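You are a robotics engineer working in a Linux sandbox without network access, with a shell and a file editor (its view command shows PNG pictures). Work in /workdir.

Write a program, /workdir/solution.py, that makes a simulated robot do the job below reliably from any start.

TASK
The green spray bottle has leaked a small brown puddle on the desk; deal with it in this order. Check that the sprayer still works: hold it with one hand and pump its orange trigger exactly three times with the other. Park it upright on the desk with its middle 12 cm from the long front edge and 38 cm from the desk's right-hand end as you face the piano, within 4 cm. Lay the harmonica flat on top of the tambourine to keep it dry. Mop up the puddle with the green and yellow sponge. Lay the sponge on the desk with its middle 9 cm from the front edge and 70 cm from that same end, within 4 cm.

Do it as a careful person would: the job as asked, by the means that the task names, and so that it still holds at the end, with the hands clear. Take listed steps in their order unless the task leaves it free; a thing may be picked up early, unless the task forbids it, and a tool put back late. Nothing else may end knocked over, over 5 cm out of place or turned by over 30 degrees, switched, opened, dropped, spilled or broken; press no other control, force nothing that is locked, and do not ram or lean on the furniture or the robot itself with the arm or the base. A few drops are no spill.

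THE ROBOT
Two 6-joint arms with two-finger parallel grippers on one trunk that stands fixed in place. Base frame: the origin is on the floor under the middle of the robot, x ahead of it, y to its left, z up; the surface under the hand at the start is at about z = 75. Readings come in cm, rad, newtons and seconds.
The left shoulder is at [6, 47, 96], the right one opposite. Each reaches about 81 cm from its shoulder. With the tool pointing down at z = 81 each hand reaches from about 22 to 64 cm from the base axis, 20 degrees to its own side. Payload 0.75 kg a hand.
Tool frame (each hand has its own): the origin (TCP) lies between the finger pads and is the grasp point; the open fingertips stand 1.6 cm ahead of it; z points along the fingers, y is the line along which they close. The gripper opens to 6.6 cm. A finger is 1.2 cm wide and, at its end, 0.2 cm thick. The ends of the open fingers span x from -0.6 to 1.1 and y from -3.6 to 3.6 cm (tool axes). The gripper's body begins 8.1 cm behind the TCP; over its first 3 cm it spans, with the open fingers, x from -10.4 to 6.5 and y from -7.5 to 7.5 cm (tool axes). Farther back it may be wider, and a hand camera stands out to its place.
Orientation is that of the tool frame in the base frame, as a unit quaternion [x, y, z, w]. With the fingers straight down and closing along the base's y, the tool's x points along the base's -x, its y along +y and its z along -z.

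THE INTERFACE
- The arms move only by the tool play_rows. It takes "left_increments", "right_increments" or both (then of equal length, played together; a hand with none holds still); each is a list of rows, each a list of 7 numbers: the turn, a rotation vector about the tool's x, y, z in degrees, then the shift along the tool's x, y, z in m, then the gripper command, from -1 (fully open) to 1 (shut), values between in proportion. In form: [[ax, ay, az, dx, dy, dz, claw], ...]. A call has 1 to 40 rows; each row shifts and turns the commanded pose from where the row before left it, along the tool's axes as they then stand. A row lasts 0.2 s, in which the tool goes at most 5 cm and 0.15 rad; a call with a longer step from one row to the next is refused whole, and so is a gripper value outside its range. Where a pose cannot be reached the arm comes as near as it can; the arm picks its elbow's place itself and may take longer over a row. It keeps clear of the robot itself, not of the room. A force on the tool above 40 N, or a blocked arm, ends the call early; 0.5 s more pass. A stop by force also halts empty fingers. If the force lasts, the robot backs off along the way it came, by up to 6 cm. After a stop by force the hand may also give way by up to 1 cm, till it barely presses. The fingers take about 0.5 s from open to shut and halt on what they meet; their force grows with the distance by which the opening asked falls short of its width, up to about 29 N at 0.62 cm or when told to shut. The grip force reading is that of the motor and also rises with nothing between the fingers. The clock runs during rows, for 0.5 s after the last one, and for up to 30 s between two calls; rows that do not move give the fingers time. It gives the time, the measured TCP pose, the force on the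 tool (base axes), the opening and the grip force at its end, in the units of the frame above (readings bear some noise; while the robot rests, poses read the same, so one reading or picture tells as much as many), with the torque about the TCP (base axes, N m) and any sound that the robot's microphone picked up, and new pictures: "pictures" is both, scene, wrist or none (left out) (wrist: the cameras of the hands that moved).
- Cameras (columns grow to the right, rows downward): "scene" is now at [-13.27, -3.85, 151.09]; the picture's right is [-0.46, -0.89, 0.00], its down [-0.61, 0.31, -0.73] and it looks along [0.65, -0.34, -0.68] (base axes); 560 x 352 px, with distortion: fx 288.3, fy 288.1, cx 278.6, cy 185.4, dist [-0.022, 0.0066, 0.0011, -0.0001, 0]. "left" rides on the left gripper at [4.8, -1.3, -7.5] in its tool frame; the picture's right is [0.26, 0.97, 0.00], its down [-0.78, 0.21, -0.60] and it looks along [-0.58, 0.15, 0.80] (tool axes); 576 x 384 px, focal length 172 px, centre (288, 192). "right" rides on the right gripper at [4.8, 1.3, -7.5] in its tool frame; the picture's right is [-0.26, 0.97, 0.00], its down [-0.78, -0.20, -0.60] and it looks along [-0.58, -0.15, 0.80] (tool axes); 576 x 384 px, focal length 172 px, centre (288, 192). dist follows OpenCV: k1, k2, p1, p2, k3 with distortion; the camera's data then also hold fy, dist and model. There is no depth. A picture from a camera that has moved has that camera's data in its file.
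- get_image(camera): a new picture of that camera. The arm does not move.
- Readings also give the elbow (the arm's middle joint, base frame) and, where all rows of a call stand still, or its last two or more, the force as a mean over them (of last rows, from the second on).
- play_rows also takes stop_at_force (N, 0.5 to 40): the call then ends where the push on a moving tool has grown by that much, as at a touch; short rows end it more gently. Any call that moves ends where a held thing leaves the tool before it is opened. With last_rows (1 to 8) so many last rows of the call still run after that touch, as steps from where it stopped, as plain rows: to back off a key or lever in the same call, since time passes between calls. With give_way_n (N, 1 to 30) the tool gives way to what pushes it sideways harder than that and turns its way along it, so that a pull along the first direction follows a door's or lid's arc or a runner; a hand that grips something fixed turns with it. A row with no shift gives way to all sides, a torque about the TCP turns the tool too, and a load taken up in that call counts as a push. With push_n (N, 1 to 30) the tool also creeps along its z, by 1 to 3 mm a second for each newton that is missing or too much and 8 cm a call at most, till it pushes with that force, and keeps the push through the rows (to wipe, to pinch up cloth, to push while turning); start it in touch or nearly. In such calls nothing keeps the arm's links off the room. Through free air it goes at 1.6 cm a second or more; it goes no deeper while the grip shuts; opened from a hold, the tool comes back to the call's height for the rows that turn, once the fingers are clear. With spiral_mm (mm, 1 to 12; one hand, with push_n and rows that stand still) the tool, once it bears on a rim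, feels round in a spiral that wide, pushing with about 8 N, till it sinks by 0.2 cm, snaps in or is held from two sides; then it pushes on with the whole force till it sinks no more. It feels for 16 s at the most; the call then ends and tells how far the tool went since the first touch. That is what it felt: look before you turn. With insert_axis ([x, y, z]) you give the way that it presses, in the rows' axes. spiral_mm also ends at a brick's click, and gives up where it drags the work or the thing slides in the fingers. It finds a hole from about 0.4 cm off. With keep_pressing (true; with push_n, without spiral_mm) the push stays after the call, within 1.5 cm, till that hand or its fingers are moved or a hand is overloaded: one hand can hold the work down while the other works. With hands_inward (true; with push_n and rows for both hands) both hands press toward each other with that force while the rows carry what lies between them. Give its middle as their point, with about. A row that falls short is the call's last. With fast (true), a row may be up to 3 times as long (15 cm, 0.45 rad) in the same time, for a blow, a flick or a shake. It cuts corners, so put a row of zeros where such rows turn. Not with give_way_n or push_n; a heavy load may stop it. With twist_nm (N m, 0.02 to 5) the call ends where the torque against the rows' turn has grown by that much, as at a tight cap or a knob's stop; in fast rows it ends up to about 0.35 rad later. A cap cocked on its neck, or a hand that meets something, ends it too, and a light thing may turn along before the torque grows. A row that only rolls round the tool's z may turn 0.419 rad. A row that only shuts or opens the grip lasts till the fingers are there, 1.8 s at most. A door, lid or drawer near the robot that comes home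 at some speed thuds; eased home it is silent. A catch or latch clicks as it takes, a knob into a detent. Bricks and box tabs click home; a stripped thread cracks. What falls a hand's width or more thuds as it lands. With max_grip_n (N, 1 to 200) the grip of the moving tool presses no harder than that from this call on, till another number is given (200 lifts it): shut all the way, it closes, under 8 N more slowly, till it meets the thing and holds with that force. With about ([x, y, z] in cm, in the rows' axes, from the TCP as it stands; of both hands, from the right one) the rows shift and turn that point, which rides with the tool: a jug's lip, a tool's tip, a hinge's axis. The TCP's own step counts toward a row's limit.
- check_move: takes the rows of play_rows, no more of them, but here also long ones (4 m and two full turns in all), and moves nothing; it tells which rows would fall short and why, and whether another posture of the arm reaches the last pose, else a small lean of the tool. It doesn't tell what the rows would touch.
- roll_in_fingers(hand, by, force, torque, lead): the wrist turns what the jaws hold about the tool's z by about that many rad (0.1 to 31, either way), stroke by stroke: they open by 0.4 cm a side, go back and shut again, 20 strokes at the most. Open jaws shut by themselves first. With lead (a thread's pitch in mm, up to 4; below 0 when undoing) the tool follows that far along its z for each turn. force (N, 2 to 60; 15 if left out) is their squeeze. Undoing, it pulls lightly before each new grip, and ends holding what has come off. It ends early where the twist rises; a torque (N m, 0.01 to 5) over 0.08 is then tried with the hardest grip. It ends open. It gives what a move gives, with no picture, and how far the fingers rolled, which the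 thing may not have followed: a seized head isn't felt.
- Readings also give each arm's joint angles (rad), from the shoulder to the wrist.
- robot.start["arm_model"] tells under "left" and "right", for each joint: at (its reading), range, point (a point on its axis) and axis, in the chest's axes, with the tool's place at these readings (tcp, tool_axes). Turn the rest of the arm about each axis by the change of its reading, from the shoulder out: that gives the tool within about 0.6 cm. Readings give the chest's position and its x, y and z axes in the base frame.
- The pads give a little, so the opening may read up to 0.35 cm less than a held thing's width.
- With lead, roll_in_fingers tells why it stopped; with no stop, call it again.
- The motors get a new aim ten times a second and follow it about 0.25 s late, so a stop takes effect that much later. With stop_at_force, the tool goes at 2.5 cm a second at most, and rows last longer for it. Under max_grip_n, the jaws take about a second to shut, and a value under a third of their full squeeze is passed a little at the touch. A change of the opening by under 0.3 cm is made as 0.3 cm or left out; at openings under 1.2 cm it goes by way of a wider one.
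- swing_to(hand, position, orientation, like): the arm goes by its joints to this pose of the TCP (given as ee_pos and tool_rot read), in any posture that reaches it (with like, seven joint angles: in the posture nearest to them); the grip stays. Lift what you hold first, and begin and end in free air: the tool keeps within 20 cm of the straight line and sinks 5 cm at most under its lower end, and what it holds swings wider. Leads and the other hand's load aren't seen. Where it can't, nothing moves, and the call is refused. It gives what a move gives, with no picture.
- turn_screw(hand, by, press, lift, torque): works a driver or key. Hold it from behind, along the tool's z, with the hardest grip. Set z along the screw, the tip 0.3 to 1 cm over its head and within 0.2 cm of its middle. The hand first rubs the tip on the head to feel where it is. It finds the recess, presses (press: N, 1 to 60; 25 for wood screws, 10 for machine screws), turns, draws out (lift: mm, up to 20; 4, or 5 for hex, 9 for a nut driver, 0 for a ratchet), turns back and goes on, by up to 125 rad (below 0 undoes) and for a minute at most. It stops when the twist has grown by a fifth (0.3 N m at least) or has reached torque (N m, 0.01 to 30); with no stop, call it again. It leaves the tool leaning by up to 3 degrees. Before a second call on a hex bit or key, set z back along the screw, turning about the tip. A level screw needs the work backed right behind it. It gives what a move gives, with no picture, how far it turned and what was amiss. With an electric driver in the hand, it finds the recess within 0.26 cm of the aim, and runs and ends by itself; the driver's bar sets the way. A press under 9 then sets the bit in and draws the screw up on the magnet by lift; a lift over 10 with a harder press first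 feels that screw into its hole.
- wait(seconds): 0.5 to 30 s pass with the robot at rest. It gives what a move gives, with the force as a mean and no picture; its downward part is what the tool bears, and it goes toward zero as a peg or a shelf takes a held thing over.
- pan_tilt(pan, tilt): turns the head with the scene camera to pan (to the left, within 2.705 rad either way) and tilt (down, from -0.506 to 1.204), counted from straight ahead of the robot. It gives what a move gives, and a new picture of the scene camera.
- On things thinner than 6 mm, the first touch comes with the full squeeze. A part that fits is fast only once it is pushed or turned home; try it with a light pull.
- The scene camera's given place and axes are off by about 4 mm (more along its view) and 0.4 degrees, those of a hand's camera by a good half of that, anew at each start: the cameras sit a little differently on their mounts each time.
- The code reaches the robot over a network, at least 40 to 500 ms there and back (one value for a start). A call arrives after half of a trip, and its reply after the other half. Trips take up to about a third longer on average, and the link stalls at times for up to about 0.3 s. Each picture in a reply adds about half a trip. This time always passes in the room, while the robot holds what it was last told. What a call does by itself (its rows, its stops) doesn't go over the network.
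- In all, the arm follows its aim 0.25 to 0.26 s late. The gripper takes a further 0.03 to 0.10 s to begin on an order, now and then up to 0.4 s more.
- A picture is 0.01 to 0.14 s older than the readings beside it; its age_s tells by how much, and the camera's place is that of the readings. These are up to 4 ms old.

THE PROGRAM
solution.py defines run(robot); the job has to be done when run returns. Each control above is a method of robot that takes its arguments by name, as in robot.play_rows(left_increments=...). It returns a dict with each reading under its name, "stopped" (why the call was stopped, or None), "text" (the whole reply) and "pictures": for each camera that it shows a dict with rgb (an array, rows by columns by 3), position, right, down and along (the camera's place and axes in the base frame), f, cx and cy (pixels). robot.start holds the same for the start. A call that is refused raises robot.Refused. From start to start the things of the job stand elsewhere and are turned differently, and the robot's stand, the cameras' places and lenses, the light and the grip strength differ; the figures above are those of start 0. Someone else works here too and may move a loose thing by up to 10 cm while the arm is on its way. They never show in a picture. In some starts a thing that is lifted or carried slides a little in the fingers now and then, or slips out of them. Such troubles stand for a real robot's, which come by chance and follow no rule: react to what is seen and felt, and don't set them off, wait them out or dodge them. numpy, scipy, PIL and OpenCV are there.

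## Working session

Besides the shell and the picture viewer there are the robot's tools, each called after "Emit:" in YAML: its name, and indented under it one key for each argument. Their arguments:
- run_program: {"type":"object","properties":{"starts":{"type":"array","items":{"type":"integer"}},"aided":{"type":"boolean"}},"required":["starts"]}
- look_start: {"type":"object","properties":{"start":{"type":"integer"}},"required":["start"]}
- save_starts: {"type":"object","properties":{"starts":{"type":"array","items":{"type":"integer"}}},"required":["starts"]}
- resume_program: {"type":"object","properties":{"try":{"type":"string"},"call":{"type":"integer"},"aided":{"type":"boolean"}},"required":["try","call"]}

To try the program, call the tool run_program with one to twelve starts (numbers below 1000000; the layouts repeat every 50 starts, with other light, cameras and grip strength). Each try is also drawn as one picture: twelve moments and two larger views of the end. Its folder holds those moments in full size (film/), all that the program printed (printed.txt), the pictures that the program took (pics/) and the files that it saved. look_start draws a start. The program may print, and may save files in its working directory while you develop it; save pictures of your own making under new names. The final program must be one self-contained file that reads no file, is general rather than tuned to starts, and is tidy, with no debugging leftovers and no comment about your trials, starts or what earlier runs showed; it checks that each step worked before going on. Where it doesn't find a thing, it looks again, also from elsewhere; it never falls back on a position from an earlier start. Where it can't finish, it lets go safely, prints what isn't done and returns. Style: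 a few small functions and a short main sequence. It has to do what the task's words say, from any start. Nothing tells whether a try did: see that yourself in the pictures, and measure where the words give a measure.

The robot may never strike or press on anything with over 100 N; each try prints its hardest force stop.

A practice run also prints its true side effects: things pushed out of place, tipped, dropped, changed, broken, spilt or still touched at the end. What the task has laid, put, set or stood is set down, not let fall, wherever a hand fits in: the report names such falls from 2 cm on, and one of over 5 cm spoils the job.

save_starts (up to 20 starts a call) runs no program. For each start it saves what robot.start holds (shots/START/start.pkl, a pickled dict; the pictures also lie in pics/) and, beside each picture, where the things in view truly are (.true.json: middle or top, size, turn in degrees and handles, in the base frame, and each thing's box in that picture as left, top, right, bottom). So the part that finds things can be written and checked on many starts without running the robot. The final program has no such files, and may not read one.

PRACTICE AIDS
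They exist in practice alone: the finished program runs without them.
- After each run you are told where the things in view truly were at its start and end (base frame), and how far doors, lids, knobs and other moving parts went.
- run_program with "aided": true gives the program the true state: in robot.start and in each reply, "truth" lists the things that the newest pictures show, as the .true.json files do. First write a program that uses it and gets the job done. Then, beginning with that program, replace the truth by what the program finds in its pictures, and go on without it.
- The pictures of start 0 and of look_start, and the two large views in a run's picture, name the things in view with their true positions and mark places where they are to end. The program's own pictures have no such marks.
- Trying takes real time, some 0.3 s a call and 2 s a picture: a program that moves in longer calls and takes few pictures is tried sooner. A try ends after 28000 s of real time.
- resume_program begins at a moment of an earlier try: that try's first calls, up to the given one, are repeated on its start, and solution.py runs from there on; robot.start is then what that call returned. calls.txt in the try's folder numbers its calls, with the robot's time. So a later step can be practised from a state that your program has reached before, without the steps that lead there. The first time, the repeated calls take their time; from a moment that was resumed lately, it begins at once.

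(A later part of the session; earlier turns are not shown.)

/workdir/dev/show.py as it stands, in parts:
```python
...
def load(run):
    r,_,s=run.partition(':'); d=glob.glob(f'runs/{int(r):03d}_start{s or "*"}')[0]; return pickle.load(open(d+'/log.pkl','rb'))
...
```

Emit:
run_program:
  starts: [101,102,104,105,106,107,108,110,111,113,114,116]

```text
start 101: the program ran to its end; ended at 513 s after 238 calls; force stops 0; side effects: none; picture: runs/032_start101/film.png
truly, at the start (base frame, cm): plant mister middle [27.9, -2.2, 86.2], turned 8.0 degrees; plant mister trigger middle [24.8, -2.6, 93.0], turned to -0.0 degrees (shut 0.0, open 20.0); desk front strip top [36.5, 55.0, 75.0], turned -90.0 degrees; harmonica middle [46.6, -2.2, 76.0], turned 96.0 degrees; tambourine middle [60.5, -9.1, 77.4], turned -90.0 degrees; sponge middle [26.4, 19.8, 76.6]; wireless headphones middle [61.0, 17.0, 78.7], turned -90.0 degrees; water jug middle [58.0, -32.0, 82.2], turned 110.0 degrees
truly, at the end (base frame, cm): plant mister middle [34.1, -23.0, 86.2], turned 74.0 degrees; plant mister trigger middle [33.2, -26.0, 93.0], turned to -0.0 degrees (shut 0.0, open 20.0); desk front strip top [36.5, 55.0, 75.0], turned -90.0 degrees; harmonica middle [59.6, -10.2, 80.9], turned -135.0 degrees; tambourine middle [60.5, -9.1, 77.4], turned -90.0 degrees; sponge middle [31.3, 9.8, 76.6]; lid middle [52.2, -55.8, 96.0], turned -90.0 degrees; water bottle middle [52.2, -55.8, 85.6], turned -90.0 degrees; water jug middle [58.0, -32.0, 82.2], turned 110.0 degrees; wireless headphones middle [61.0, 17.0, 78.7], turned -90.0 degrees; mug middle [61.0, 52.0, 79.7], turned -60.0 degrees
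truly, parts that move: plant mister trigger turns from 0 (shut) to 20 (open) degrees: -0 at the start, -0 to 20 on the way, -0 at the end; c seven piano key turns from 0 (shut) to 2 (open) degrees: -0 at the start, -0 to -0 on the way, -0 at the end; b six piano key turns from 0 (shut) to 2 (open) degrees: -0 at the start, -0 to -0 on the way, -0 at the end; a six piano key turns from 0 (shut) to 2 (open) degrees: -0 at the start, -0 to -0 on the way, -0 at the end; a sharp six piano key turns from 0 (shut) to 2 (open) degrees: -0 at the start, -0 to -0 on the way, -0 at the end
All done.

start 102: the program ran to its end; ended at 441 s after 191 calls; force stops 0; side effects: none; picture: runs/032_start102/film.png
truly, at the start (base frame, cm): plant mister middle [22.5, -5.5, 86.2], turned -10.0 degrees; plant mister trigger middle [19.4, -4.9, 93.0], turned to -0.0 degrees (shut 0.0, open 20.0); desk front strip top [31.5, 55.0, 75.0], turned -90.0 degrees; harmonica middle [42.0, 5.0, 76.0], turned -90.0 degrees; tambourine middle [55.5, -9.7, 77.4], turned -87.0 degrees; sponge middle [31.6, 25.8, 76.6]; water jug middle [53.0, -32.0, 82.2], turned 110.0 degrees; wireless headphones middle [56.0, 17.0, 78.7], turned -90.0 degrees; lid middle [47.2, -55.8, 96.0], turned -90.0 degrees
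truly, at the end (base frame, cm): plant mister middle [29.9, -24.2, 86.2], turned 60.0 degrees; plant mister trigger middle [28.4, -26.8, 93.0], turned to -0.0 degrees (shut 0.0, open 20.0); desk front strip top [31.5, 55.0, 75.0], turned -90.0 degrees; harmonica middle [54.1, -10.0, 80.9], turned -135.0 degrees; tambourine middle [55.5, -9.7, 77.4], turned -87.0 degrees; sponge middle [27.5, 9.0, 76.6]; water bottle middle [47.2, -55.8, 85.6], turned -90.0 degrees; water jug middle [53.0, -32.0, 82.2], turned 110.0 degrees; mug middle [56.0, 52.0, 79.7], turned -60.0 degrees; wireless headphones middle [56.0, 17.0, 78.7], turned -90.0 degrees; blue memory stick middle [60.5, 34.0, 75.4], turned -90.0 degrees; yellow memory stick middle [60.5, 30.0, 75.4], turned -90.0 degrees
truly, parts that move: plant mister trigger turns from 0 (shut) to 20 (open) degrees: -0 at the start, -0 to 20 on the way, -0 at the end; c seven piano key turns from 0 (shut) to 2 (open) degrees: -0 at the start, -0 to -0 on the way, -0 at the end; b six piano key turns from 0 (shut) to 2 (open) degrees: -0 at the start, -0 to -0 on the way, -0 at the end; a six piano key turns from 0 (shut) to 2 (open) degrees: -0 at the start, -0 to -0 on the way, -0 at the end; g six piano key turns from 0 (shut) to 2 (open) degrees: -0 at the start, -0 to -0 on the way, -0 at the end; f six piano key turns from 0 (shut) to 2 (open) degrees: -0 at the start, -0 to -0 on the way, -0 at the end
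All done.

start 104: the program ran to its end; ended at 459 s after 241 calls; force stops 0; side effects: none; picture: runs/032_start104/film.png
truly, at the start (base frame, cm): plant mister middle [31.1, -8.4, 86.2], turned 18.0 degrees; plant mister trigger middle [28.2, -9.3, 93.0], turned to -0.0 degrees (shut 0.0, open 20.0); desk front strip top [31.5, 55.0, 75.0], turned -90.0 degrees; harmonica middle [42.0, 5.0, 76.0], turned -90.0 degrees; tambourine middle [55.5, -9.1, 77.4], turned -90.0 degrees; sponge middle [30.8, 31.0, 76.6]; wireless headphones middle [56.0, 17.0, 78.7], turned -90.0 degrees; water jug middle [53.0, -32.0, 82.2], turned 110.0 degrees; yellow memory stick middle [60.5, 30.0, 75.4], turned -90.0 degrees; blue memory stick middle [60.5, 34.0, 75.4], turned -90.0 degrees; lid middle [47.2, -55.8, 96.0], turned -90.0 degrees
truly, at the end (base frame, cm): plant mister middle [29.4, -24.5, 86.2], turned 59.0 degrees; plant mister trigger middle [27.8, -27.2, 93.0], turned to -0.0 degrees (shut 0.0, open 20.0); desk front strip top [31.5, 55.0, 75.0], turned -90.0 degrees; harmonica middle [54.3, -9.9, 80.9], turned -134.0 degrees; tambourine middle [55.5, -9.1, 77.4], turned -90.0 degrees; sponge middle [26.8, 9.9, 76.6]; water bottle middle [47.2, -55.8, 85.6], turned -90.0 degrees; water jug middle [53.0, -32.0, 82.2], turned 111.0 degrees; wireless headphones middle [56.0, 17.0, 78.7], turned -90.0 degrees; mug middle [56.0, 52.0, 79.7], turned -60.0 degrees; blue memory stick middle [60.5, 34.0, 75.4], turned -90.0 degrees; yellow memory stick middle [60.5, 30.0, 75.4], turned -90.0 degrees
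truly, parts that move: plant mister trigger turns from 0 (shut) to 20 (open) degrees: -0 at the start, -0 to 20 on the way, -0 at the end; c seven piano key turns from 0 (shut) to 2 (open) degrees: -0 at the start, -0 to -0 on the way, -0 at the end; b six piano key turns from 0 (shut) to 2 (open) degrees: -0 at the start, -0 to -0 on the way, -0 at the end; a six piano key turns from 0 (shut) to 2 (open) degrees: -0 at the start, -0 to -0 on the way, -0 at the end; g six piano key turns from 0 (shut) to 2 (open) degrees: -0 at the start, -0 to -0 on the way, -0 at the end; f six piano key turns from 0 (shut) to 2 (open) degrees: -0 at the start, -0 to -0 on the way, -0 at the end; e six piano key turns from 0 (shut) to 2 (open) degrees: -0 at the start, -0 to -0 on the way, -0 at the end
[101] Trying to lay the harmonica on the tambourine: the right arm was held back.
All done.

start 105: the program ran to its end; ended at 351 s after 180 calls; force stops 0; side effects: none; picture: runs/032_start105/film.png
truly, at the start (base frame, cm): plant mister middle [28.9, -13.7, 86.2], turned -22.0 degrees; plant mister trigger middle [26.1, -12.5, 93.0], turned to -0.0 degrees (shut 0.0, open 20.0); desk front strip top [31.5, 50.0, 75.0], turned -90.0 degrees; harmonica middle [42.0, 0.0, 76.0], turned -90.0 degrees; tambourine middle [55.5, -14.1, 77.4], turned -90.0 degrees; sponge middle [30.3, 25.3, 76.6]; water jug middle [53.0, -37.0, 82.2], turned 110.0 degrees; wireless headphones middle [56.0, 12.0, 78.7], turned -90.0 degrees; lid middle [47.2, -60.8, 96.0], turned -90.0 degrees
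truly, at the end (base frame, cm): plant mister middle [30.7, -27.1, 86.2], turned 59.0 degrees; plant mister trigger middle [29.1, -29.7, 93.0], turned to -0.0 degrees (shut 0.0, open 20.0); desk front strip top [31.5, 50.0, 75.0], turned -90.0 degrees; harmonica middle [54.2, -14.7, 80.9], turned -149.0 degrees; tambourine middle [55.5, -14.1, 77.4], turned -90.0 degrees; sponge middle [27.4, 3.6, 76.6]; water jug middle [53.0, -37.0, 82.2], turned 110.0 degrees; water bottle middle [47.2, -60.8, 85.6], turned -90.0 degrees; mug middle [56.0, 47.0, 79.7], turned -60.0 degrees; blue memory stick middle [60.5, 29.0, 75.4], turned -90.0 degrees; wireless headphones middle [56.0, 12.0, 78.7], turned -90.0 degrees; yellow memory stick middle [60.5, 25.0, 75.4], turned -90.0 degrees
truly, parts that move: plant mister trigger turns from 0 (shut) to 20 (open) degrees: -0 at the start, -0 to 20 on the way, -0 at the end; c seven piano key turns from 0 (shut) to 2 (open) degrees: -0 at the start, -0 to -0 on the way, -0 at the end; b six piano key turns from 0 (shut) to 2 (open) degrees: -0 at the start, -0 to -0 on the way, -0 at the end; a six piano key turns from 0 (shut) to 2 (open) degrees: -0 at the start, -0 to -0 on the way, -0 at the end; a sharp six piano key turns from 0 (shut) to 2 (open) degrees: -0 at the start, -0 to -0 on the way, -0 at the end; d six piano key turns from 0 (shut) to 2 (open) degrees: -0 at the start, -0 to -0 on the way, -0 at the end; f six piano key turns from 0 (shut) to 2 (open) degrees: -0 at the start, -0 to -0 on the way, -0 at the end; e six piano key turns from 0 (shut) to 2 (open) degrees: -0 at the start, -0 to -0 on the way, -0 at the end
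All done.

start 106: the program ran to its end; ended at 442 s after 198 calls; force stops 0; side effects: none; picture: runs/032_start106/film.png
truly, at the start (base frame, cm): plant mister middle [43.7, -24.5, 86.2], turned -116.0 degrees; plant mister trigger middle [45.0, -21.8, 93.0], turned to -0.0 degrees (shut 0.0, open 20.0); desk front strip top [36.5, 50.0, 75.0], turned -90.0 degrees; harmonica middle [47.0, 0.0, 76.0], turned -90.0 degrees; tambourine middle [60.5, -14.1, 77.4], turned -90.0 degrees; sponge middle [43.2, 20.8, 76.6]; wireless headphones middle [61.0, 12.0, 78.7], turned -90.0 degrees; water jug middle [58.0, -37.0, 82.2], turned 110.0 degrees; yellow memory stick middle [65.5, 25.0, 75.4], turned -90.0 degrees
truly, at the end (base frame, cm): plant mister middle [34.1, -28.3, 86.2], turned 75.0 degrees; plant mister trigger middle [33.3, -31.3, 93.0], turned to -0.0 degrees (shut 0.0, open 20.0); desk front strip top [36.5, 50.0, 75.0], turned -90.0 degrees; harmonica middle [59.5, -14.1, 80.9], turned -135.0 degrees; tambourine middle [60.5, -14.1, 77.4], turned -90.0 degrees; sponge middle [29.9, 3.1, 76.6]; water jug middle [58.0, -37.0, 82.2], turned 110.0 degrees; water bottle middle [52.2, -60.8, 85.6], turned -90.0 degrees; mug middle [61.0, 47.0, 79.7], turned -60.0 degrees
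truly, parts that move: plant mister trigger turns from 0 (shut) to 20 (open) degrees: -0 at the start, -0 to 20 on the way, -0 at the end; c seven piano key turns from 0 (shut) to 2 (open) degrees: -0 at the start, -0 to -0 on the way, -0 at the end; b six piano key turns from 0 (shut) to 2 (open) degrees: -0 at the start, -0 to -0 on the way, -0 at the end; a six piano key turns from 0 (shut) to 2 (open) degrees: -0 at the start, -0 to -0 on the way, -0 at the end; g six piano key turns from 0 (shut) to 2 (open) degrees: -0 at the start, -0 to -0 on the way, -0 at the end; a sharp six piano key turns from 0 (shut) to 2 (open) degrees: -0 at the start, -0 to -0 on the way, -0 at the end; f six piano key turns from 0 (shut) to 2 (open) degrees: -0 at the start, -0 to -0 on the way, -0 at the end; d six piano key turns from 0 (shut) to 2 (open) degrees: -0 at the start, -0 to -0 on the way, -0 at the end
All done.

start 107: the program ran to its end; ended at 438 s after 215 calls; force stops 0; side effects: none; picture: runs/032_start107/film.png
truly, at the start (base frame, cm): plant mister middle [31.6, -15.5, 86.2], turned 120.0 degrees; plant mister trigger middle [33.2, -18.2, 93.0], turned to -0.0 degrees (shut 0.0, open 20.0); desk front strip top [31.5, 50.0, 75.0], turned -90.0 degrees; harmonica middle [42.0, 0.0, 76.0], turned -90.0 degrees; tambourine middle [55.5, -14.1, 77.4], turned -90.0 degrees; sponge middle [39.3, 14.0, 76.6]; water jug middle [53.0, -37.0, 82.2], turned 110.0 degrees; lid middle [47.2, -60.8, 96.0], turned -90.0 degrees; water bottle middle [47.2, -60.8, 85.6], turned -90.0 degrees; wireless headphones middle [56.0, 12.0, 78.7], turned -90.0 degrees; pencil middle [70.5, -8.5, 75.4], turned -97.0 degrees
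truly, at the end (base frame, cm): plant mister middle [30.6, -27.8, 86.2], turned 76.0 degrees; plant mister trigger middle [29.9, -30.8, 93.0], turned to -0.0 degrees (shut 0.0, open 20.0); desk front strip top [31.5, 50.0, 75.0], turned -90.0 degrees; harmonica middle [54.2, -14.5, 80.9], turned -145.0 degrees; tambourine middle [55.5, -14.1, 77.4], turned -90.0 degrees; sponge middle [28.3, 5.3, 76.6]; water jug middle [53.0, -37.0, 82.2], turned 110.0 degrees; water bottle middle [47.2, -60.8, 85.6], turned -90.0 degrees; mug middle [56.0, 47.0, 79.7], turned -60.0 degrees; wireless headphones middle [56.0, 12.0, 78.7], turned -90.0 degrees; blue memory stick middle [60.5, 29.0, 75.4], turned -90.0 degrees; yellow memory stick middle [60.5, 25.0, 75.4], turned -90.0 degrees
truly, parts that move: plant mister trigger turns from 0 (shut) to 20 (open) degrees: -0 at the start, -0 to 20 on the way, -0 at the end; c seven piano key turns from 0 (shut) to 2 (open) degrees: -0 at the start, -0 to -0 on the way, -0 at the end; b six piano key turns from 0 (shut) to 2 (open) degrees: -0 at the start, -0 to -0 on the way, -0 at the end; a six piano key turns from 0 (shut) to 2 (open) degrees: -0 at the start, -0 to -0 on the way, -0 at the end; a sharp six piano key turns from 0 (shut) to 2 (open) degrees: -0 at the start, -0 to -0 on the way, -0 at the end; g six piano key turns from 0 (shut) to 2 (open) degrees: -0 at the start, -0 to -0 on the way, -0 at the end
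All done.

start 108: the program ran to its end; ended at 374 s after 187 calls; force stops 0; side effects: none; picture: runs/032_start108/film.png
truly, at the start (base frame, cm): plant mister middle [26.4, -10.4, 86.2], turned -41.0 degrees; plant mister trigger middle [24.0, -8.3, 93.0], turned to -0.0 degrees (shut 0.0, open 20.0); desk front strip top [31.5, 55.0, 75.0], turned -90.0 degrees; harmonica middle [42.0, 5.0, 76.0], turned -90.0 degrees; tambourine middle [55.5, -9.1, 77.4], turned -90.0 degrees; sponge middle [25.3, 19.6, 76.6]; wireless headphones middle [56.0, 17.0, 78.7], turned -90.0 degrees; water jug middle [53.0, -32.0, 82.2], turned 110.0 degrees; yellow memory stick middle [60.5, 30.0, 75.4], turned -90.0 degrees
truly, at the end (base frame, cm): plant mister middle [29.6, -23.4, 86.2], turned 59.0 degrees; plant mister trigger middle [28.1, -26.0, 93.0], turned to -0.0 degrees (shut 0.0, open 20.0); desk front strip top [31.5, 55.0, 75.0], turned -90.0 degrees; harmonica middle [53.9, -10.4, 80.9], turned -135.0 degrees; tambourine middle [55.5, -9.1, 77.4], turned -90.0 degrees; sponge middle [27.0, 9.7, 76.6]; water bottle middle [47.2, -55.8, 85.6], turned -90.0 degrees; water jug middle [53.0, -32.0, 82.2], turned 110.0 degrees; wireless headphones middle [56.0, 17.0, 78.7], turned -90.0 degrees; mug middle [56.0, 52.0, 79.7], turned -60.0 degrees; blue memory stick middle [60.5, 34.0, 75.4], turned -90.0 degrees; yellow memory stick middle [60.5, 30.0, 75.4], turned -90.0 degrees
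truly, parts that move: plant mister trigger turns from 0 (shut) to 20 (open) degrees: -0 at the start, -0 to 20 on the way, -0 at the end; c seven piano key turns from 0 (shut) to 2 (open) degrees: -0 at the start, -0 to -0 on the way, -0 at the end; b six piano key turns from 0 (shut) to 2 (open) degrees: -0 at the start, -0 to -0 on the way, -0 at the end; a six piano key turns from 0 (shut) to 2 (open) degrees: -0 at the start, -0 to -0 on the way, -0 at the end; g six piano key turns from 0 (shut) to 2 (open) degrees: -0 at the start, -0 to -0 on the way, -0 at the end; f six piano key turns from 0 (shut) to 2 (open) degrees: -0 at the start, -0 to -0 on the way, -0 at the end; e six piano key turns from 0 (shut) to 2 (open) degrees: -0 at the start, -0 to -0 on the way, -0 at the end; d six piano key turns from 0 (shut) to 2 (open) degrees: -0 at the start, -0 to -0 on the way, -0 at the end
All done.

start 110: the program ran to its end; ended at 436 s after 191 calls; force stops 0; side effects: none; picture: runs/032_start110/film.png
truly, at the start (base frame, cm): plant mister middle [32.4, -16.8, 86.2], turned -67.0 degrees; plant mister trigger middle [31.2, -14.0, 93.0], turned to -0.0 degrees (shut 0.0, open 20.0); desk front strip top [31.5, 50.0, 75.0], turned -90.0 degrees; harmonica middle [42.0, 0.0, 76.0], turned -90.0 degrees; tambourine middle [55.5, -14.1, 77.4], turned -90.0 degrees; sponge middle [36.3, 27.9, 76.6]; wireless headphones middle [56.0, 12.0, 78.7], turned -90.0 degrees; water jug middle [53.0, -37.0, 82.2], turned 110.0 degrees; yellow memory stick middle [60.5, 25.0, 75.4], turned -90.0 degrees; blue memory stick middle [60.5, 29.0, 75.4], turned -90.0 degrees
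truly, at the end (base frame, cm): plant mister middle [30.2, -28.6, 86.2], turned 58.0 degrees; plant mister trigger middle [28.6, -31.2, 93.0], turned to -0.0 degrees (shut 0.0, open 20.0); desk front strip top [31.5, 50.0, 75.0], turned -90.0 degrees; harmonica middle [54.9, -14.1, 80.9], turned -116.0 degrees; tambourine middle [55.5, -14.1, 77.4], turned -90.0 degrees; sponge middle [28.0, 5.4, 76.6]; lid middle [47.2, -60.8, 96.0], turned -90.0 degrees; water jug middle [53.0, -37.0, 82.2], turned 110.0 degrees; water bottle middle [47.2, -60.8, 85.6], turned -90.0 degrees; mug middle [56.0, 47.0, 79.7], turned -60.0 degrees; blue memory stick middle [60.5, 29.0, 75.4], turned -90.0 degrees; wireless headphones middle [56.0, 12.0, 78.7], turned -90.0 degrees; yellow memory stick middle [60.5, 25.0, 75.4], turned -90.0 degrees
truly, parts that move: plant mister trigger turns from 0 (shut) to 20 (open) degrees: -0 at the start, -0 to 20 on the way, -0 at the end; c seven piano key turns from 0 (shut) to 2 (open) degrees: -0 at the start, -0 to -0 on the way, -0 at the end; b six piano key turns from 0 (shut) to 2 (open) degrees: -0 at the start, -0 to -0 on the way, -0 at the end; a six piano key turns from 0 (shut) to 2 (open) degrees: -0 at the start, -0 to -0 on the way, -0 at the end; f six piano key turns from 0 (shut) to 2 (open) degrees: -0 at the start, -0 to -0 on the way, -0 at the end; g six piano key turns from 0 (shut) to 2 (open) degrees: -0 at the start, -0 to -0 on the way, -0 at the end; e six piano key turns from 0 (shut) to 2 (open) degrees: -0 at the start, -0 to -0 on the way, -0 at the end
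All done.

start 111: the program ran to its end; ended at 574 s after 309 calls; force stops 2, the hardest at 40 N; side effects: none; picture: runs/032_start111/film.png
truly, at the start (base frame, cm): plant mister middle [25.1, -10.7, 86.2], turned -166.0 degrees; plant mister trigger middle [28.1, -9.9, 93.0], turned to -0.0 degrees (shut 0.0, open 20.0); desk front strip top [31.5, 50.0, 75.0], turned -90.0 degrees; harmonica middle [42.9, 3.6, 76.0], turned -79.0 degrees; tambourine middle [55.5, -14.1, 77.4], turned -90.0 degrees; sponge middle [24.9, 17.2, 76.6]; water jug middle [53.0, -37.0, 82.2], turned 110.0 degrees; lid middle [47.2, -60.8, 96.0], turned -90.0 degrees; wireless headphones middle [56.0, 12.0, 78.7], turned -90.0 degrees; water bottle middle [47.2, -60.8, 85.6], turned -90.0 degrees
truly, at the end (base frame, cm): plant mister middle [30.5, -28.0, 86.2], turned 75.0 degrees; plant mister trigger middle [29.8, -31.0, 93.0], turned to -0.0 degrees (shut 0.0, open 20.0); desk front strip top [31.5, 50.0, 75.0], turned -90.0 degrees; harmonica middle [54.3, -14.6, 80.9], turned -14.0 degrees; tambourine middle [55.5, -14.1, 77.4], turned -90.0 degrees; sponge middle [28.0, 4.3, 76.6]; water jug middle [53.0, -37.0, 82.2], turned 110.0 degrees; water bottle middle [47.2, -60.8, 85.6], turned -90.0 degrees; mug middle [56.0, 47.0, 79.7], turned -60.0 degrees; blue memory stick middle [60.5, 29.0, 75.4], turned -90.0 degrees; wireless headphones middle [56.2, 12.1, 78.7], turned -89.0 degrees; yellow memory stick middle [60.5, 25.0, 75.4], turned -90.0 degrees
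truly, parts that move: plant mister trigger turns from 0 (shut) to 20 (open) degrees: -0 at the start, -0 to 20 on the way, -0 at the end; b six piano key turns from 0 (shut) to 2 (open) degrees: -0 at the start, -0 to -0 on the way, -0 at the end; c seven piano key turns from 0 (shut) to 2 (open) degrees: -0 at the start, -0 to -0 on the way, -0 at the end; a six piano key turns from 0 (shut) to 2 (open) degrees: -0 at the start, -0 to -0 on the way, -0 at the end; g six piano key turns from 0 (shut) to 2 (open) degrees: -0 at the start, -0 to -0 on the way, -0 at the end; f six piano key turns from 0 (shut) to 2 (open) degrees: -0 at the start, -0 to -0 on the way, -0 at the end; a sharp six piano key turns from 0 (shut) to 2 (open) degrees: -0 at the start, -0 to -0 on the way, -0 at the end; e six piano key turns from 0 (shut) to 2 (open) degrees: -0 at the start, -0 to -0 on the way, -0 at the end
[124 244s] STOPPED stopped in row 5 (right hand): the force on the tool passed its limit at 40 N (the readings are from after the stop); the commanded pose is now the me
[124] Trying to lay the harmonica on the tambourine: the right arm was held back.
[159 300s] STOPPED stopped in row 1 (right hand): the force on the tool passed its limit at 40 N (the readings are from after the stop); the commanded pose is now the me
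[159] Trying to lay the harmonica on the tambourine: the right arm was held back.
All done.

start 113: the program ran to its end; ended at 428 s after 189 calls; force stops 0; side effects: none; picture: runs/032_start113/film.png
truly, at the start (base frame, cm): plant mister middle [36.2, -15.2, 86.2], turned -142.0 degrees; plant mister trigger middle [38.6, -13.3, 93.0], turned to -0.0 degrees (shut 0.0, open 20.0); desk front strip top [36.5, 50.0, 75.0], turned -90.0 degrees; harmonica middle [47.0, 0.0, 76.0], turned -90.0 degrees; tambourine middle [60.5, -14.1, 77.4], turned -90.0 degrees; sponge middle [25.3, 13.1, 76.6]; wireless headphones middle [61.0, 12.0, 78.7], turned -90.0 degrees; yellow memory stick middle [65.5, 25.0, 75.4], turned -90.0 degrees; water jug middle [58.0, -37.0, 82.2], turned 110.0 degrees; blue memory stick middle [65.5, 29.0, 75.4], turned -90.0 degrees
truly, at the end (base frame, cm): plant mister middle [34.4, -27.9, 86.2], turned 75.0 degrees; plant mister trigger middle [33.6, -30.9, 93.0], turned to -0.0 degrees (shut 0.0, open 20.0); desk front strip top [36.5, 50.0, 75.0], turned -90.0 degrees; harmonica middle [59.2, -14.3, 80.9], turned -133.0 degrees; tambourine middle [60.5, -14.1, 77.4], turned -90.0 degrees; sponge middle [31.4, 5.0, 76.6]; water jug middle [58.0, -37.0, 82.2], turned 110.0 degrees; water bottle middle [52.2, -60.8, 85.6], turned -90.0 degrees; mug middle [61.0, 47.0, 79.7], turned -60.0 degrees
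truly, parts that move: plant mister trigger turns from 0 (shut) to 20 (open) degrees: -0 at the start, -0 to 20 on the way, -0 at the end; c seven piano key turns from 0 (shut) to 2 (open) degrees: -0 at the start, -0 to -0 on the way, -0 at the end; b six piano key turns from 0 (shut) to 2 (open) degrees: -0 at the start, -0 to -0 on the way, -0 at the end; a six piano key turns from 0 (shut) to 2 (open) degrees: -0 at the start, -0 to -0 on the way, -0 at the end; g six piano key turns from 0 (shut) to 2 (open) degrees: -0 at the start, -0 to -0 on the way, -0 at the end; a sharp six piano key turns from 0 (shut) to 2 (open) degrees: -0 at the start, -0 to -0 on the way, -0 at the end; f six piano key turns from 0 (shut) to 2 (open) degrees: -0 at the start, -0 to -0 on the way, -0 at the end; e six piano key turns from 0 (shut) to 2 (open) degrees: -0 at the start, -0 to -0 on the way, -0 at the end
All done.

start 114: the program ran to its end; ended at 557 s after 183 calls; force stops 3, the hardest at 41 N; side effects: water jug was pushed out of place; picture: runs/032_start114/film.png
truly, at the start (base frame, cm): plant mister middle [29.2, -19.1, 86.2], turned 157.0 degrees; desk front strip top [31.5, 50.0, 75.0], turned -90.0 degrees; harmonica middle [42.0, 0.0, 76.0], turned -90.0 degrees; tambourine middle [56.4, -8.9, 77.4], turned -177.0 degrees; sponge middle [31.7, 16.4, 76.6]; wireless headphones middle [56.0, 12.0, 78.7], turned -90.0 degrees; water jug middle [53.0, -37.0, 82.2], turned 110.0 degrees
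truly, at the end (base frame, cm): plant mister middle [30.6, -27.8, 86.2], turned 73.0 degrees; plant mister trigger middle [29.7, -30.7, 93.0], turned to -0.0 degrees (shut 0.0, open 20.0); desk front strip top [31.5, 50.0, 75.0], turned -90.0 degrees; harmonica middle [32.2, -12.7, 76.0], turned -90.0 degrees; tambourine middle [56.4, -8.9, 77.4], turned -177.0 degrees; sponge middle [31.7, 16.4, 76.6]; lid middle [47.2, -60.8, 96.0], turned -90.0 degrees; water jug middle [50.6, -37.9, 82.2], turned 155.0 degrees; water bottle middle [47.2, -60.8, 85.6], turned -90.0 degrees; mug middle [56.0, 47.0, 79.7], turned -60.0 degrees; blue memory stick middle [60.5, 29.0, 75.4], turned -90.0 degrees; wireless headphones middle [56.0, 12.0, 78.7], turned -90.0 degrees; yellow memory stick middle [60.5, 25.0, 75.4], turned -90.0 degrees
truly, parts that move: plant mister trigger turns from 0 (shut) to 20 (open) degrees: -0 at the start, -0 to 20 on the way, -0 at the end; b six piano key turns from 0 (shut) to 2 (open) degrees: -0 at the start, -0 to -0 on the way, -0 at the end; c seven piano key turns from 0 (shut) to 2 (open) degrees: -0 at the start, -0 to -0 on the way, -0 at the end; a six piano key turns from 0 (shut) to 2 (open) degrees: -0 at the start, -0 to -0 on the way, -0 at the end; g six piano key turns from 0 (shut) to 2 (open) degrees: -0 at the start, -0 to -0 on the way, -0 at the end; f six piano key turns from 0 (shut) to 2 (open) degrees: -0 at the start, -0 to -0 on the way, -0 at the end; e six piano key turns from 0 (shut) to 2 (open) degrees: -0 at the start, -0 to -0 on the way, -0 at the end
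[120 288s] STOPPED stopped in row 30 (right hand): the force on the tool passed its limit at 40 N (the readings are from after the stop); the commanded pose is now the m
[120] Trying to lay the harmonica on the tambourine: the right arm was held back.
[127 316s] STOPPED stopped in row 23 (right hand): the force on the tool passed its limit at 41 N (the readings are from after the stop); the commanded pose is now the m
[127] Trying to lay the harmonica on the tambourine: the right arm was held back.
[135 350s] STOPPED stopped in row 33 (right hand): the force on the tool passed its limit at 40 N (the readings are from after the stop); the commanded pose is now the m
[135] Trying to lay the harmonica on the tambourine: the right arm was held back.
[144] Trying to lay the harmonica on the tambourine: the harmonica has moved.
[152] Trying to lay the harmonica on the tambourine: the harmonica has moved.
[161] Trying to lay the harmonica on the tambourine: the harmonica has moved.
[171] Trying to lay the harmonica on the tambourine: the harmonica has moved.
[180] Trying to lay the harmonica on the tambourine: the harmonica has moved.
[183] Trying to lay the harmonica on the tambourine: it has been tried often enough.
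Not done: lay the harmonica on the tambourine; mop up the puddle; lay the sponge down

start 116: the program ran to its end; ended at 431 s after 205 calls; force stops 0; side effects: none; picture: runs/032_start116/film.png
truly, at the start (base frame, cm): plant mister middle [38.0, -29.0, 86.2], turned -103.0 degrees; plant mister trigger middle [38.7, -26.0, 93.0], turned to -0.0 degrees (shut 0.0, open 20.0); desk front strip top [31.5, 45.0, 75.0], turned -90.0 degrees; harmonica middle [35.5, -13.1, 76.0], turned 174.0 degrees; tambourine middle [55.5, -19.1, 77.4], turned -90.0 degrees; sponge middle [39.8, 12.1, 76.6]; water jug middle [53.0, -42.0, 82.2], turned 110.0 degrees; lid middle [47.2, -65.8, 96.0], turned -90.0 degrees; water bottle middle [47.2, -65.8, 85.6], turned -90.0 degrees; wireless headphones middle [56.0, 7.0, 78.7], turned -90.0 degrees; yellow memory stick middle [60.5, 20.0, 75.4], turned -90.0 degrees
truly, at the end (base frame, cm): plant mister middle [29.5, -32.9, 86.2], turned 60.0 degrees; plant mister trigger middle [28.0, -35.5, 93.0], turned to -0.0 degrees (shut 0.0, open 20.0); desk front strip top [31.5, 45.0, 75.0], turned -90.0 degrees; harmonica middle [53.9, -19.4, 80.9], turned 180.0 degrees; tambourine middle [55.5, -19.1, 77.4], turned -90.0 degrees; sponge middle [25.8, -1.4, 76.6]; lid middle [47.2, -65.8, 96.0], turned -90.0 degrees; water jug middle [53.0, -42.0, 82.2], turned 110.0 degrees; mug middle [56.0, 42.0, 79.7], turned -60.0 degrees; water bottle middle [47.2, -65.8, 85.6], turned -90.0 degrees; blue memory stick middle [60.5, 24.0, 75.4], turned -90.0 degrees
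truly, parts that move: plant mister trigger turns from 0 (shut) to 20 (open) degrees: -0 at the start, -0 to 20 on the way, -0 at the end; c seven piano key turns from 0 (shut) to 2 (open) degrees: -0 at the start, -0 to -0 on the way, -0 at the end; b six piano key turns from 0 (shut) to 2 (open) degrees: -0 at the start, -0 to -0 on the way, -0 at the end; a six piano key turns from 0 (shut) to 2 (open) degrees: -0 at the start, -0 to -0 on the way, -0 at the end; a sharp six piano key turns from 0 (shut) to 2 (open) degrees: -0 at the start, -0 to -0 on the way, -0 at the end; g six piano key turns from 0 (shut) to 2 (open) degrees: -0 at the start, -0 to -0 on the way, -0 at the end
[86 210s] STOPPED stopped in row 8 (right hand): the held thing left the tool; the commanded pose is now the measured one
[86] Trying to lay the harmonica on the tambourine: the harmonica is not in the hand.
All done.
```

```bash
cd /workdir; grep -v "plan " runs/032_start114/notes.txt | awk -F'[][ ]' '$2>=72 && $2<=145' | cut -c1-190; grep "plan " runs/032_start114/notes.txt | awk -F'[][ ]' '{c[$2]++; l[$2]=$0} END{for(k in l) print l[k]}' | sort -t'[' -k2 -n | cut -c1-200
```

```text
[73 157s]   lower r [ 31.25 -26.74  95.66] -> 0.76 lag [0.4 0.4 1.3] F [ 4. -0. 20.] w 2.38 32.90
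[74 159s]   relax r [ 30.96 -26.94  95.98] -> None lag [-0.3 -0.2 -0.4] F [-10.  -6. -10.] w 2.38 33.20
[75 161s]   jaws r [ 31.17 -26.8   96.29] -> None lag [-0.1 -0.1 -0.1] F [-4. -1. -3.] w 6.56 0.00
[76 163s]   nudge r [ 31.03 -26.78 101.62] -> True lag [-0.2 -0.  -0.7] F [ 0.  2. -9.] w 6.56 0.00
[77 165s]   nudge r [ 31.31 -26.81 107.57] -> True lag [ 0.1 -0.1 -0.8] F [ 1. -0. -9.] w 6.56 0.00
[79 174s] fit 79 spray bottle [ 30.76 -27.28  75.  ] [-104.    0.    0.] q 0.54
[79 174s] fit 79 spray bottle [ 30.76 -27.28  75.  ] [-104.    0.    0.] q 0.54
[80 180s] fit 80 spray bottle [ 30.75 -27.26  75.  ] [-104.    0.    0.] q 0.55
[80 180s] fit 80 tambourine [56.41 -8.95 75.  ] [19.  0.  0.] q 0.92
[80 180s] fit 80 harmonica [42.17 -0.48 75.  ] [-90.   0.   0.] q 0.79
[80 180s] fit 80 harmonica [42.17 -0.48 75.  ] [-90.   0.   0.] q 0.79
[80 180s] stains 102.69
[83 222s] reg [0.12 0.32 0.17] [-0.74 -0.32  0.15] 0.83
[83 222s] fit 83 harmonica [42.1  -0.41 75.  ] [-90.   0.   0.] q 0.89
[84 225s]   jaws l [42.51  1.82 85.79] -> None lag [ 0.2 -0.   0.5] F [-14.  13.   0.] w 4.76 0.00
[85 227s]   approach l [42.63  1.68 81.68] miss [-0.52 -0.09 -0.08] lag [0.3 0.1 0.6] F [-9.  9.  4.] w 4.76 0.00
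[86 227s] fit 86 harmonica [42.07 -0.34 75.  ] [-90.   0.   0.] q 0.85
[87 228s]   approach l [42.18  1.48 80.5 ] miss [-0.1   0.17 -0.1 ] lag [ 0.4 -0.1  0.7] F [ 2. -1.  5.] w 4.76 0.00
[88 228s] fit 88 harmonica [42.06 -0.27 75.  ] [-90.   0.   0.] q 0.84
[88 228s]   approach l [42.18  1.48 80.5 ] miss [-0.11  0.25 -0.1 ] lag [ 0.4 -0.1  0.7] F [ 2. -1.  5.] w 4.76 0.00
[93 233s]   lower l [41.95  1.66 77.03] -> -0.07 lag [ 0.1 -0.3  0.8] F [ 2. -3.  6.] w 4.76 0.20
[94 235s]   jaws l [41.96  1.69 76.97] -> None lag [ 0.1 -0.3  0.7] F [-2.  3.  7.] w 2.72 32.50
[96 239s]   approach l [42.11  1.72 86.08] miss [-0.15 -0.04  0.02] lag [-0.2  0.4 -2.2] F [  2.  -0. -10.] w 2.72 32.20
[98 243s]   approach l [ 31.92 -11.11  86.28] miss [-0.17  0.11 -0.18] lag [0.2 0.2 0.2] F [-10.  21.   1.] w 2.72 32.00
[111 253s]   lower l [ 31.83 -11.3   77.01] -> 0.71 lag [ 0.4 -0.3  1.3] F [-4.  8. 10.] w 2.72 31.90
[112 254s]   relax l [ 31.89 -11.23  77.44] -> None lag [ 0.1  0.1 -0.3] F [-10.  18.   2.] w 2.72 31.40
[113 256s]   jaws l [ 31.93 -11.26  77.44] -> None lag [ 0.1  0.  -0.3] F [ 2. -6.  1.] w 4.83 0.10
[114 258s]   nudge l [ 31.75 -10.81  81.13] -> True lag [-0.1  0.5 -2.6] F [-1.  0. -9.] w 4.83 0.00
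[115 260s]   nudge l [ 31.85 -11.03  87.12] -> True lag [ 0.   0.3 -2.6] F [ 0. -2. -8.] w 4.83 0.20
[118 274s] fit 118 spray bottle [ 30.75 -27.27  75.  ] [-104.    0.    0.] q 0.55
[118 274s] fit 118 harmonica [ 32.47 -13.26  75.  ] [91.  0.  0.] q 0.71
[119 274s] lens [ 0.09  0.13 -0.16] 0.91
[119 274s] reg [ 0.17 -0.38  0.  ] [0.8  0.77 0.43] 0.85
[119 274s] fit 119 harmonica [ 52.68 -35.28  75.  ] [-163.    0.    0.] q 0.76
[120 288s] STOPPED stopped in row 30 (right hand): the force on the tool passed its limit at 40 N (the readings are from after the stop); the commanded pose is now the m
[120 288s] TROUBLE the right arm was held back
[121 290s]   nudge r [ 51.9  -34.48  95.87] -> True lag [-0.3 -0.3 -1.4] F [-1. -0. -9.] w 6.56 0.00
[124 297s] fit 124 spray bottle [ 30.73 -27.28  75.  ] [-103.    0.    0.] q 0.54
[124 297s] fit 124 tambourine [56.4  -8.95 75.  ] [42.  0.  0.] q 0.93
[124 297s] fit 124 harmonica [ 32.4  -13.24  75.  ] [-90.   0.   0.] q 0.69
[125 297s] lens [ 0.16  0.1  -0.13] 0.91
[125 297s] reg [0.23 0.   0.14] [ 0.14  0.22 -0.26] 0.85
[125 297s] fit 125 harmonica [ 52.2  -35.12  75.  ] [18.  0.  0.] q 0.76
[125 297s] fit 124 harmonica [ 32.4  -13.24  75.  ] [-90.   0.   0.] q 0.69
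[126 297s] lens [ 0.16  0.1  -0.13] 0.91
[126 297s] reg [-0.24  0.03 -0.15] [-0.17 -0.16  0.21] 0.85
[126 297s] fit 126 harmonica [ 51.99 -35.36  75.  ] [32.  0.  0.] q 0.75
[127 316s] STOPPED stopped in row 23 (right hand): the force on the tool passed its limit at 41 N (the readings are from after the stop); the commanded pose is now the m
[127 316s] TROUBLE the right arm was held back
[128 318s]   nudge r [ 54.37 -32.52  96.12] -> True lag [ 0.2 -0.2 -0.6] F [-3. -0. -4.] w 6.56 0.00
[131 325s] fit 131 spray bottle [ 30.75 -27.29  75.  ] [-104.    0.    0.] q 0.54
[131 325s] fit 131 tambourine [56.41 -8.95 75.  ] [19.  0.  0.] q 0.92
[131 325s] fit 131 harmonica [ 32.49 -13.27  75.  ] [92.  0.  0.] q 0.70
[132 325s] lens [ 0.17  0.11 -0.11] 0.92
[132 325s] reg [ 0.04 -0.09  0.04] [ 0.13 -0.08  0.07] 0.86
[132 325s] fit 132 harmonica [ 52.58 -34.95  75.  ] [10.  0.  0.] q 0.75
[132 325s] fit 131 harmonica [ 32.49 -13.27  75.  ] [92.  0.  0.] q 0.70
[133 325s] lens [ 0.17  0.1  -0.12] 0.92
[133 325s] reg [-0.11  0.07  0.03] [-0.07  0.   -0.08] 0.86
[133 325s] fit 133 harmonica [ 52.56 -35.08  75.  ] [-176.    0.    0.] q 0.75
[133 325s] stains 97.56
[133 325s] fit 131 harmonica [ 32.49 -13.27  75.  ] [92.  0.  0.] q 0.70
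[134 325s] lens [ 0.18  0.1  -0.12] 0.91
[134 325s] reg [ 0.15 -0.05 -0.01] [0.07 0.04 0.01] 0.86
[134 325s] fit 134 harmonica [ 52.61 -34.89  75.  ] [6. 0. 0.] q 0.75
[135 350s] STOPPED stopped in row 33 (right hand): the force on the tool passed its limit at 40 N (the readings are from after the stop); the commanded pose is now the m
[135 350s] TROUBLE the right arm was held back
[136 352s]   nudge r [ 52.02 -33.42  95.49] -> True lag [ 0.  -0.3 -1.4] F [-2. -1. -9.] w 6.56 0.00
[139 360s] fit 139 spray bottle [ 30.76 -27.26  75.  ] [-104.    0.    0.] q 0.54
[139 360s] fit 139 tambourine [56.42 -8.94 75.  ] [-123.    0.    0.] q 0.92
[139 360s] fit 139 harmonica [ 32.45 -13.21  75.  ] [-88.   0.   0.] q 0.71
[140 360s] lens [ 0.15  0.11 -0.12] 0.92
[140 360s] reg [-0.15  0.01  0.  ] [-0.07 -0.04  0.1 ] 0.85
[140 360s] fit 140 harmonica [ 52.77 -35.45  75.  ] [17.  0.  0.] q 0.76
[140 360s] fit 139 harmonica [ 32.45 -13.21  75.  ] [-88.   0.   0.] q 0.71
[141 360s] lens [ 0.15  0.11 -0.12] 0.92
[141 360s] reg [ 0.13 -0.04 -0.05] [0.04 0.   0.02] 0.86
[141 360s] fit 141 harmonica [ 52.7  -35.41  75.  ] [-159.    0.    0.] q 0.76
[141 360s] stains 101.44
[141 360s] fit 139 harmonica [ 32.45 -13.21  75.  ] [-88.   0.   0.] q 0.71
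[142 360s] lens [ 0.17  0.11 -0.11] 0.91
[142 360s] reg [-0.15  0.08  0.07] [-0.05 -0.03 -0.09] 0.86
[142 360s] fit 142 harmonica [ 52.79 -35.58  75.  ] [-169.    0.    0.] q 0.76
[144 384s] reg [-1.36 -0.69 -0.66] [ 0.55  1.52 -2.67] 0.71
[144 384s] fit 144 harmonica [ 51.29 -36.89  75.  ] [-158.    0.    0.] q 0.40
[144 384s] TROUBLE the harmonica has moved
[145 387s]   nudge r [ 52.83 -35.94  87.54] -> True lag [-0.6 -0.  -2.9] F [-5. -0. -8.] w 6.56 0.10
[8 27s] plan right slack 8.02 grip [ 0.3  0.  20.7] z [-0.5   0.   -0.87] camhigh 0.50 goal [ 32.5 -11.5  75. ] [-105.    0.    0.]
[64 146s] plan right slack 8.44 grip [ 0.3  0.  20.7] z [-0.5   0.   -0.87] camhigh 0.50 goal [ 31.05 -26.89  75.  ] [-105.    0.    0.]
[80 180s] plan right slack -1.19 grip [2.  0.  2.1] z [-0.26  0.   -0.97] camhigh 0.26 goal [ 34.75 -13.    75.  ] [120.   0.   0.]
[119 274s] plan right slack -0.47 grip [2.  0.  2.1] z [-0.26  0.   -0.97] camhigh -0.26 goal [55.61 -9.55 79.8 ] [-165.    0.    0.]
[126 297s] plan right slack 0.05 grip [2.  0.  2.1] z [-0.26  0.   -0.97] camhigh 0.26 goal [55.6  -9.55 79.8 ] [180.   0.   0.]
[133 325s] plan right slack -inf
[134 325s] plan right slack -0.90 grip [-2.   0.   2.1] z [ 0.26  0.   -0.97] camhigh 0.26 goal [55.61 -9.55 79.8 ] [15.  0.  0.]
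[141 360s] plan right slack -inf
[142 360s] plan right slack -0.90 grip [-2.   0.   2.1] z [ 0.26  0.   -0.97] camhigh 0.26 goal [55.62 -9.54 79.8 ] [60.  0.  0.]
[149 394s] plan right slack -inf
[150 394s] plan right slack -0.90 grip [-2.   0.   2.1] z [ 0.26  0.   -0.97] camhigh -0.26 goal [55.61 -9.56 79.8 ] [15.  0.  0.]
[157 428s] plan right slack -inf
[158 428s] plan right slack -0.90 grip [2.  0.  2.1] z [-0.26  0.   -0.97] camhigh 0.26 goal [55.61 -9.56 79.8 ] [-120.    0.    0.]
[167 474s] plan right slack -inf
[168 474s] plan right slack -0.90 grip [-2.   0.   2.1] z [ 0.26  0.   -0.97] camhigh 0.26 goal [55.61 -9.55 79.8 ] [60.  0.  0.]
[177 518s] plan right slack -inf
[178 518s] plan right slack -0.90 grip [-2.   0.   2.1] z [ 0.26  0.   -0.97] camhigh 0.26 goal [55.6  -9.55 79.8 ] [15.  0.  0.]
```

View /workdir/runs/032_start114/film.png

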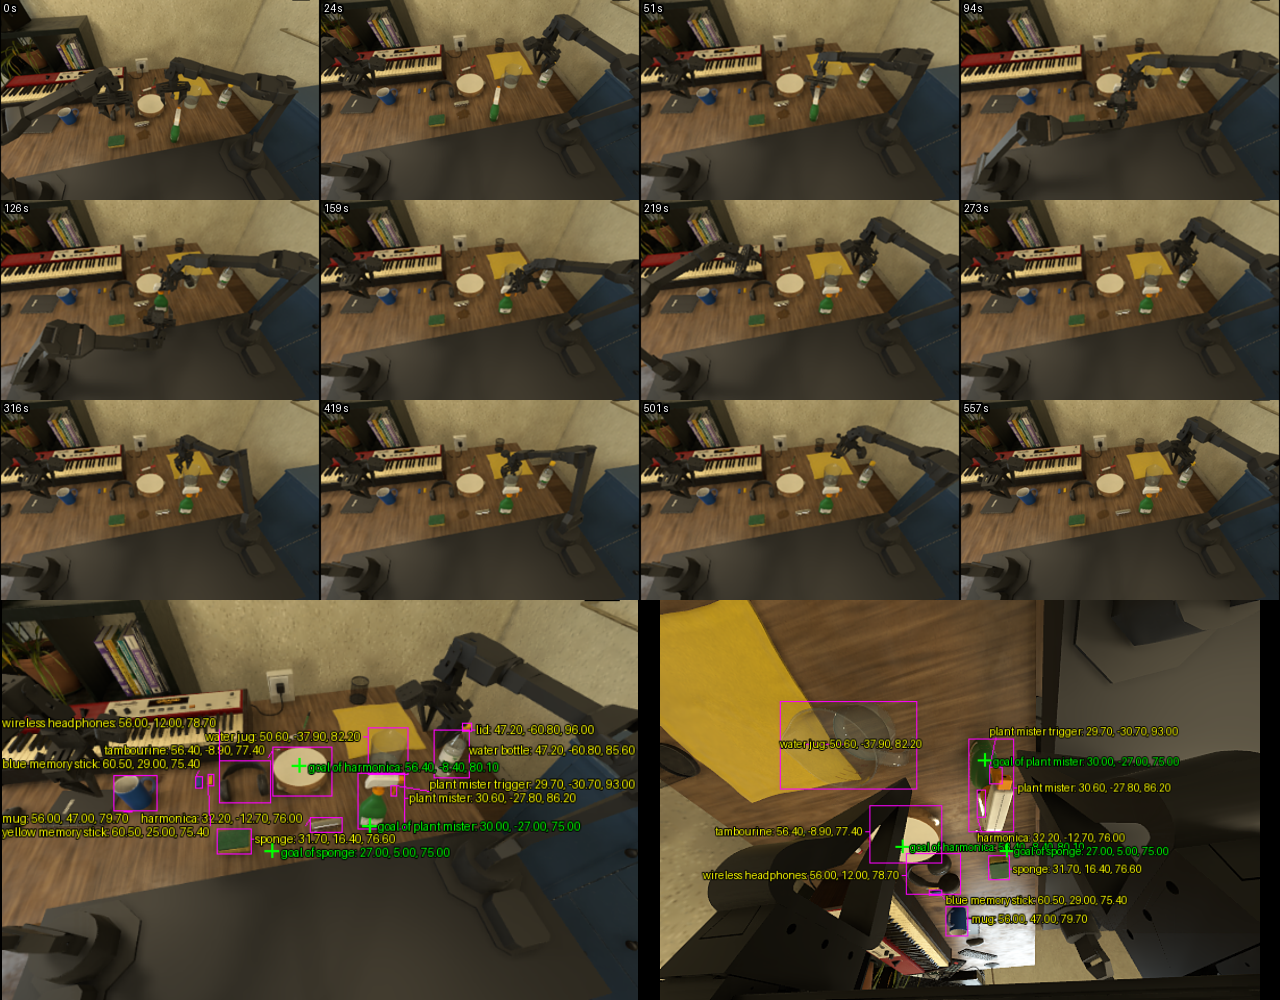

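```bash
cd /workdir; nproc; cat dev/show.py; cat > dev/hq.py <<'E'
"""Collect the scene pictures (and rest views) in which the harmonica was looked for."""
import sys,glob,pickle,re; sys.path[:0]=['dev','src']
import numpy as np
data=[]
for d in sorted(glob.glob('runs/02[3-9]_*')+glob.glob('runs/03[0-9]_*')):
    try: st,log,fits=pickle.load(open(d+'/log.pkl','rb'))
    except Exception as e: continue
    if d[5:8] in ('024','027','028','031'): continue
    sc={i:l[2]['pictures']['scene'] for i,l in enumerate(log) if 'scene' in (l[2].get('pictures') or {})}
    seen=set()
    for k,(call,name,o,a,g,(pose,q)) in enumerate(fits):
        if name=='harmonica' and call in sc and call not in seen:
            seen.add(call)
            bottle=[f[5][0] for f in fits[:k] if f[1]=='spray bottle' and f[0] in sc][-1]
            drum=[f[5][0] for f in fits[:k] if f[1]=='tambourine' and f[0] in sc][-1]
            data.append(dict(run=d[5:],call=call,pic=sc[call],pose=pose,q=q,bottle=bottle,drum=drum))
pickle.dump(data,open('tmp/hq.pkl','wb'))
print(len(data)); print(sorted((round(x['q'],2),x['run'],x['pose'][0][:2].round().tolist()) for x in data)[:25])
E
python dev/hq.py
```

```text
2
import sys,pickle,glob; sys.path[:0]=['dev','src']
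import numpy as np, cv2
from viz import montage
import a_see as S
def load(run):
    r,_,s=run.partition(':'); d=glob.glob(f'runs/{int(r):03d}_start{s or "*"}')[0]; return pickle.load(open(d+'/log.pkl','rb'))
def shapes(): return {v.name:v for v in [getattr(v,'shape',None) if isinstance(v,S.Thing) else v for v in vars(S).values()] if isinstance(v,S.Shape)}
def draw(im,view,shape,pose,col=(255,0,255),z=1,o=(0,0)):
    for c,p in shape.parts:
        if c in('desk',): continue
        h=cv2.convexHull((((view.project(pose[0]+p@pose[1].T)-o+.5)*z-.5)*16).astype(np.int32)); cv2.polylines(im,[h],True,col,1,cv2.LINE_AA,4)
if __name__=='__main__':
    ims=[]
    for a in sys.argv[1:]:
        if a[0]=='r': st,log,fits=load(a[1:])[:3]; continue
        k=int(a.rstrip('zn'))-1
        for cam,p in log[k][2]['pictures'].items():
            z,o=(1,np.zeros(2))
            fs=[f for f in fits if f[0]==k and 'n' not in a]
            if 'z' in a: z,o=(2,np.array([150,50.])) if cam!='scene' else (2.5,np.array([150,90.]))
            im=cv2.warpAffine(p['rgb'],np.column_stack([np.eye(2)*z,(-o+.5)*z-.5]),(560,360),flags=cv2.INTER_CUBIC)
            for f in fs:
                v=S.View(p,f[4]); v.origin,v.axes=f[2],f[3]; draw(im,v,shapes()[f[1]],f[5][0],z=z,o=o)
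            cv2.putText(im,a,(3,14),0,0.5,(255,255,0)); ims.append(im)
    montage(ims,2 if len(ims)==4 else min(3,len(ims)),'tmp/a.png')
110
[(np.float64(0.5), '026_start25', [56.0, -14.0]), (np.float64(0.5), '026_start25', [59.0, 19.0]), (np.float64(0.51), '026_start25', [59.0, 6.0]), (np.float64(0.51), '026_start25', [59.0, 19.0]), (np.float64(0.51), '026_start25', [59.0, 19.0]), (np.float64(0.52), '026_start25', [59.0, 6.0]), (np.float64(0.54), '026_start25', [59.0, 19.0]), (np.float64(0.56), '029_start65', [58.0, 10.0]), (np.float64(0.56), '029_start65', [58.0, 10.0]), (np.float64(0.56), '029_start65', [58.0, 23.0]), (np.float64(0.56), '029_start65', [58.0, 23.0]), (np.float64(0.57), '029_start65', [58.0, 10.0]), (np.float64(0.57), '029_start65', [58.0, 23.0]), (np.float64(0.57), '029_start65', [58.0, 23.0]), (np.float64(0.68), '032_start114', [32.0, -13.0]), (np.float64(0.69), '032_start114', [32.0, -13.0]), (np.float64(0.7), '032_start114', [32.0, -13.0]), (np.float64(0.7), '032_start114', [32.0, -13.0]), (np.float64(0.71), '032_start114', [32.0, -13.0]), (np.float64(0.71), '032_start114', [32.0, -13.0]), (np.float64(0.71), '032_start114', [32.0, -13.0]), (np.float64(0.71), '032_start114', [32.0, -13.0]), (np.float64(0.79), '032_start114', [42.0, -0.0]), (np.float64(0.8), '023_start11', [43.0, 3.0]), (np.float64(0.8), '025_start19', [42.0, 0.0])]
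```

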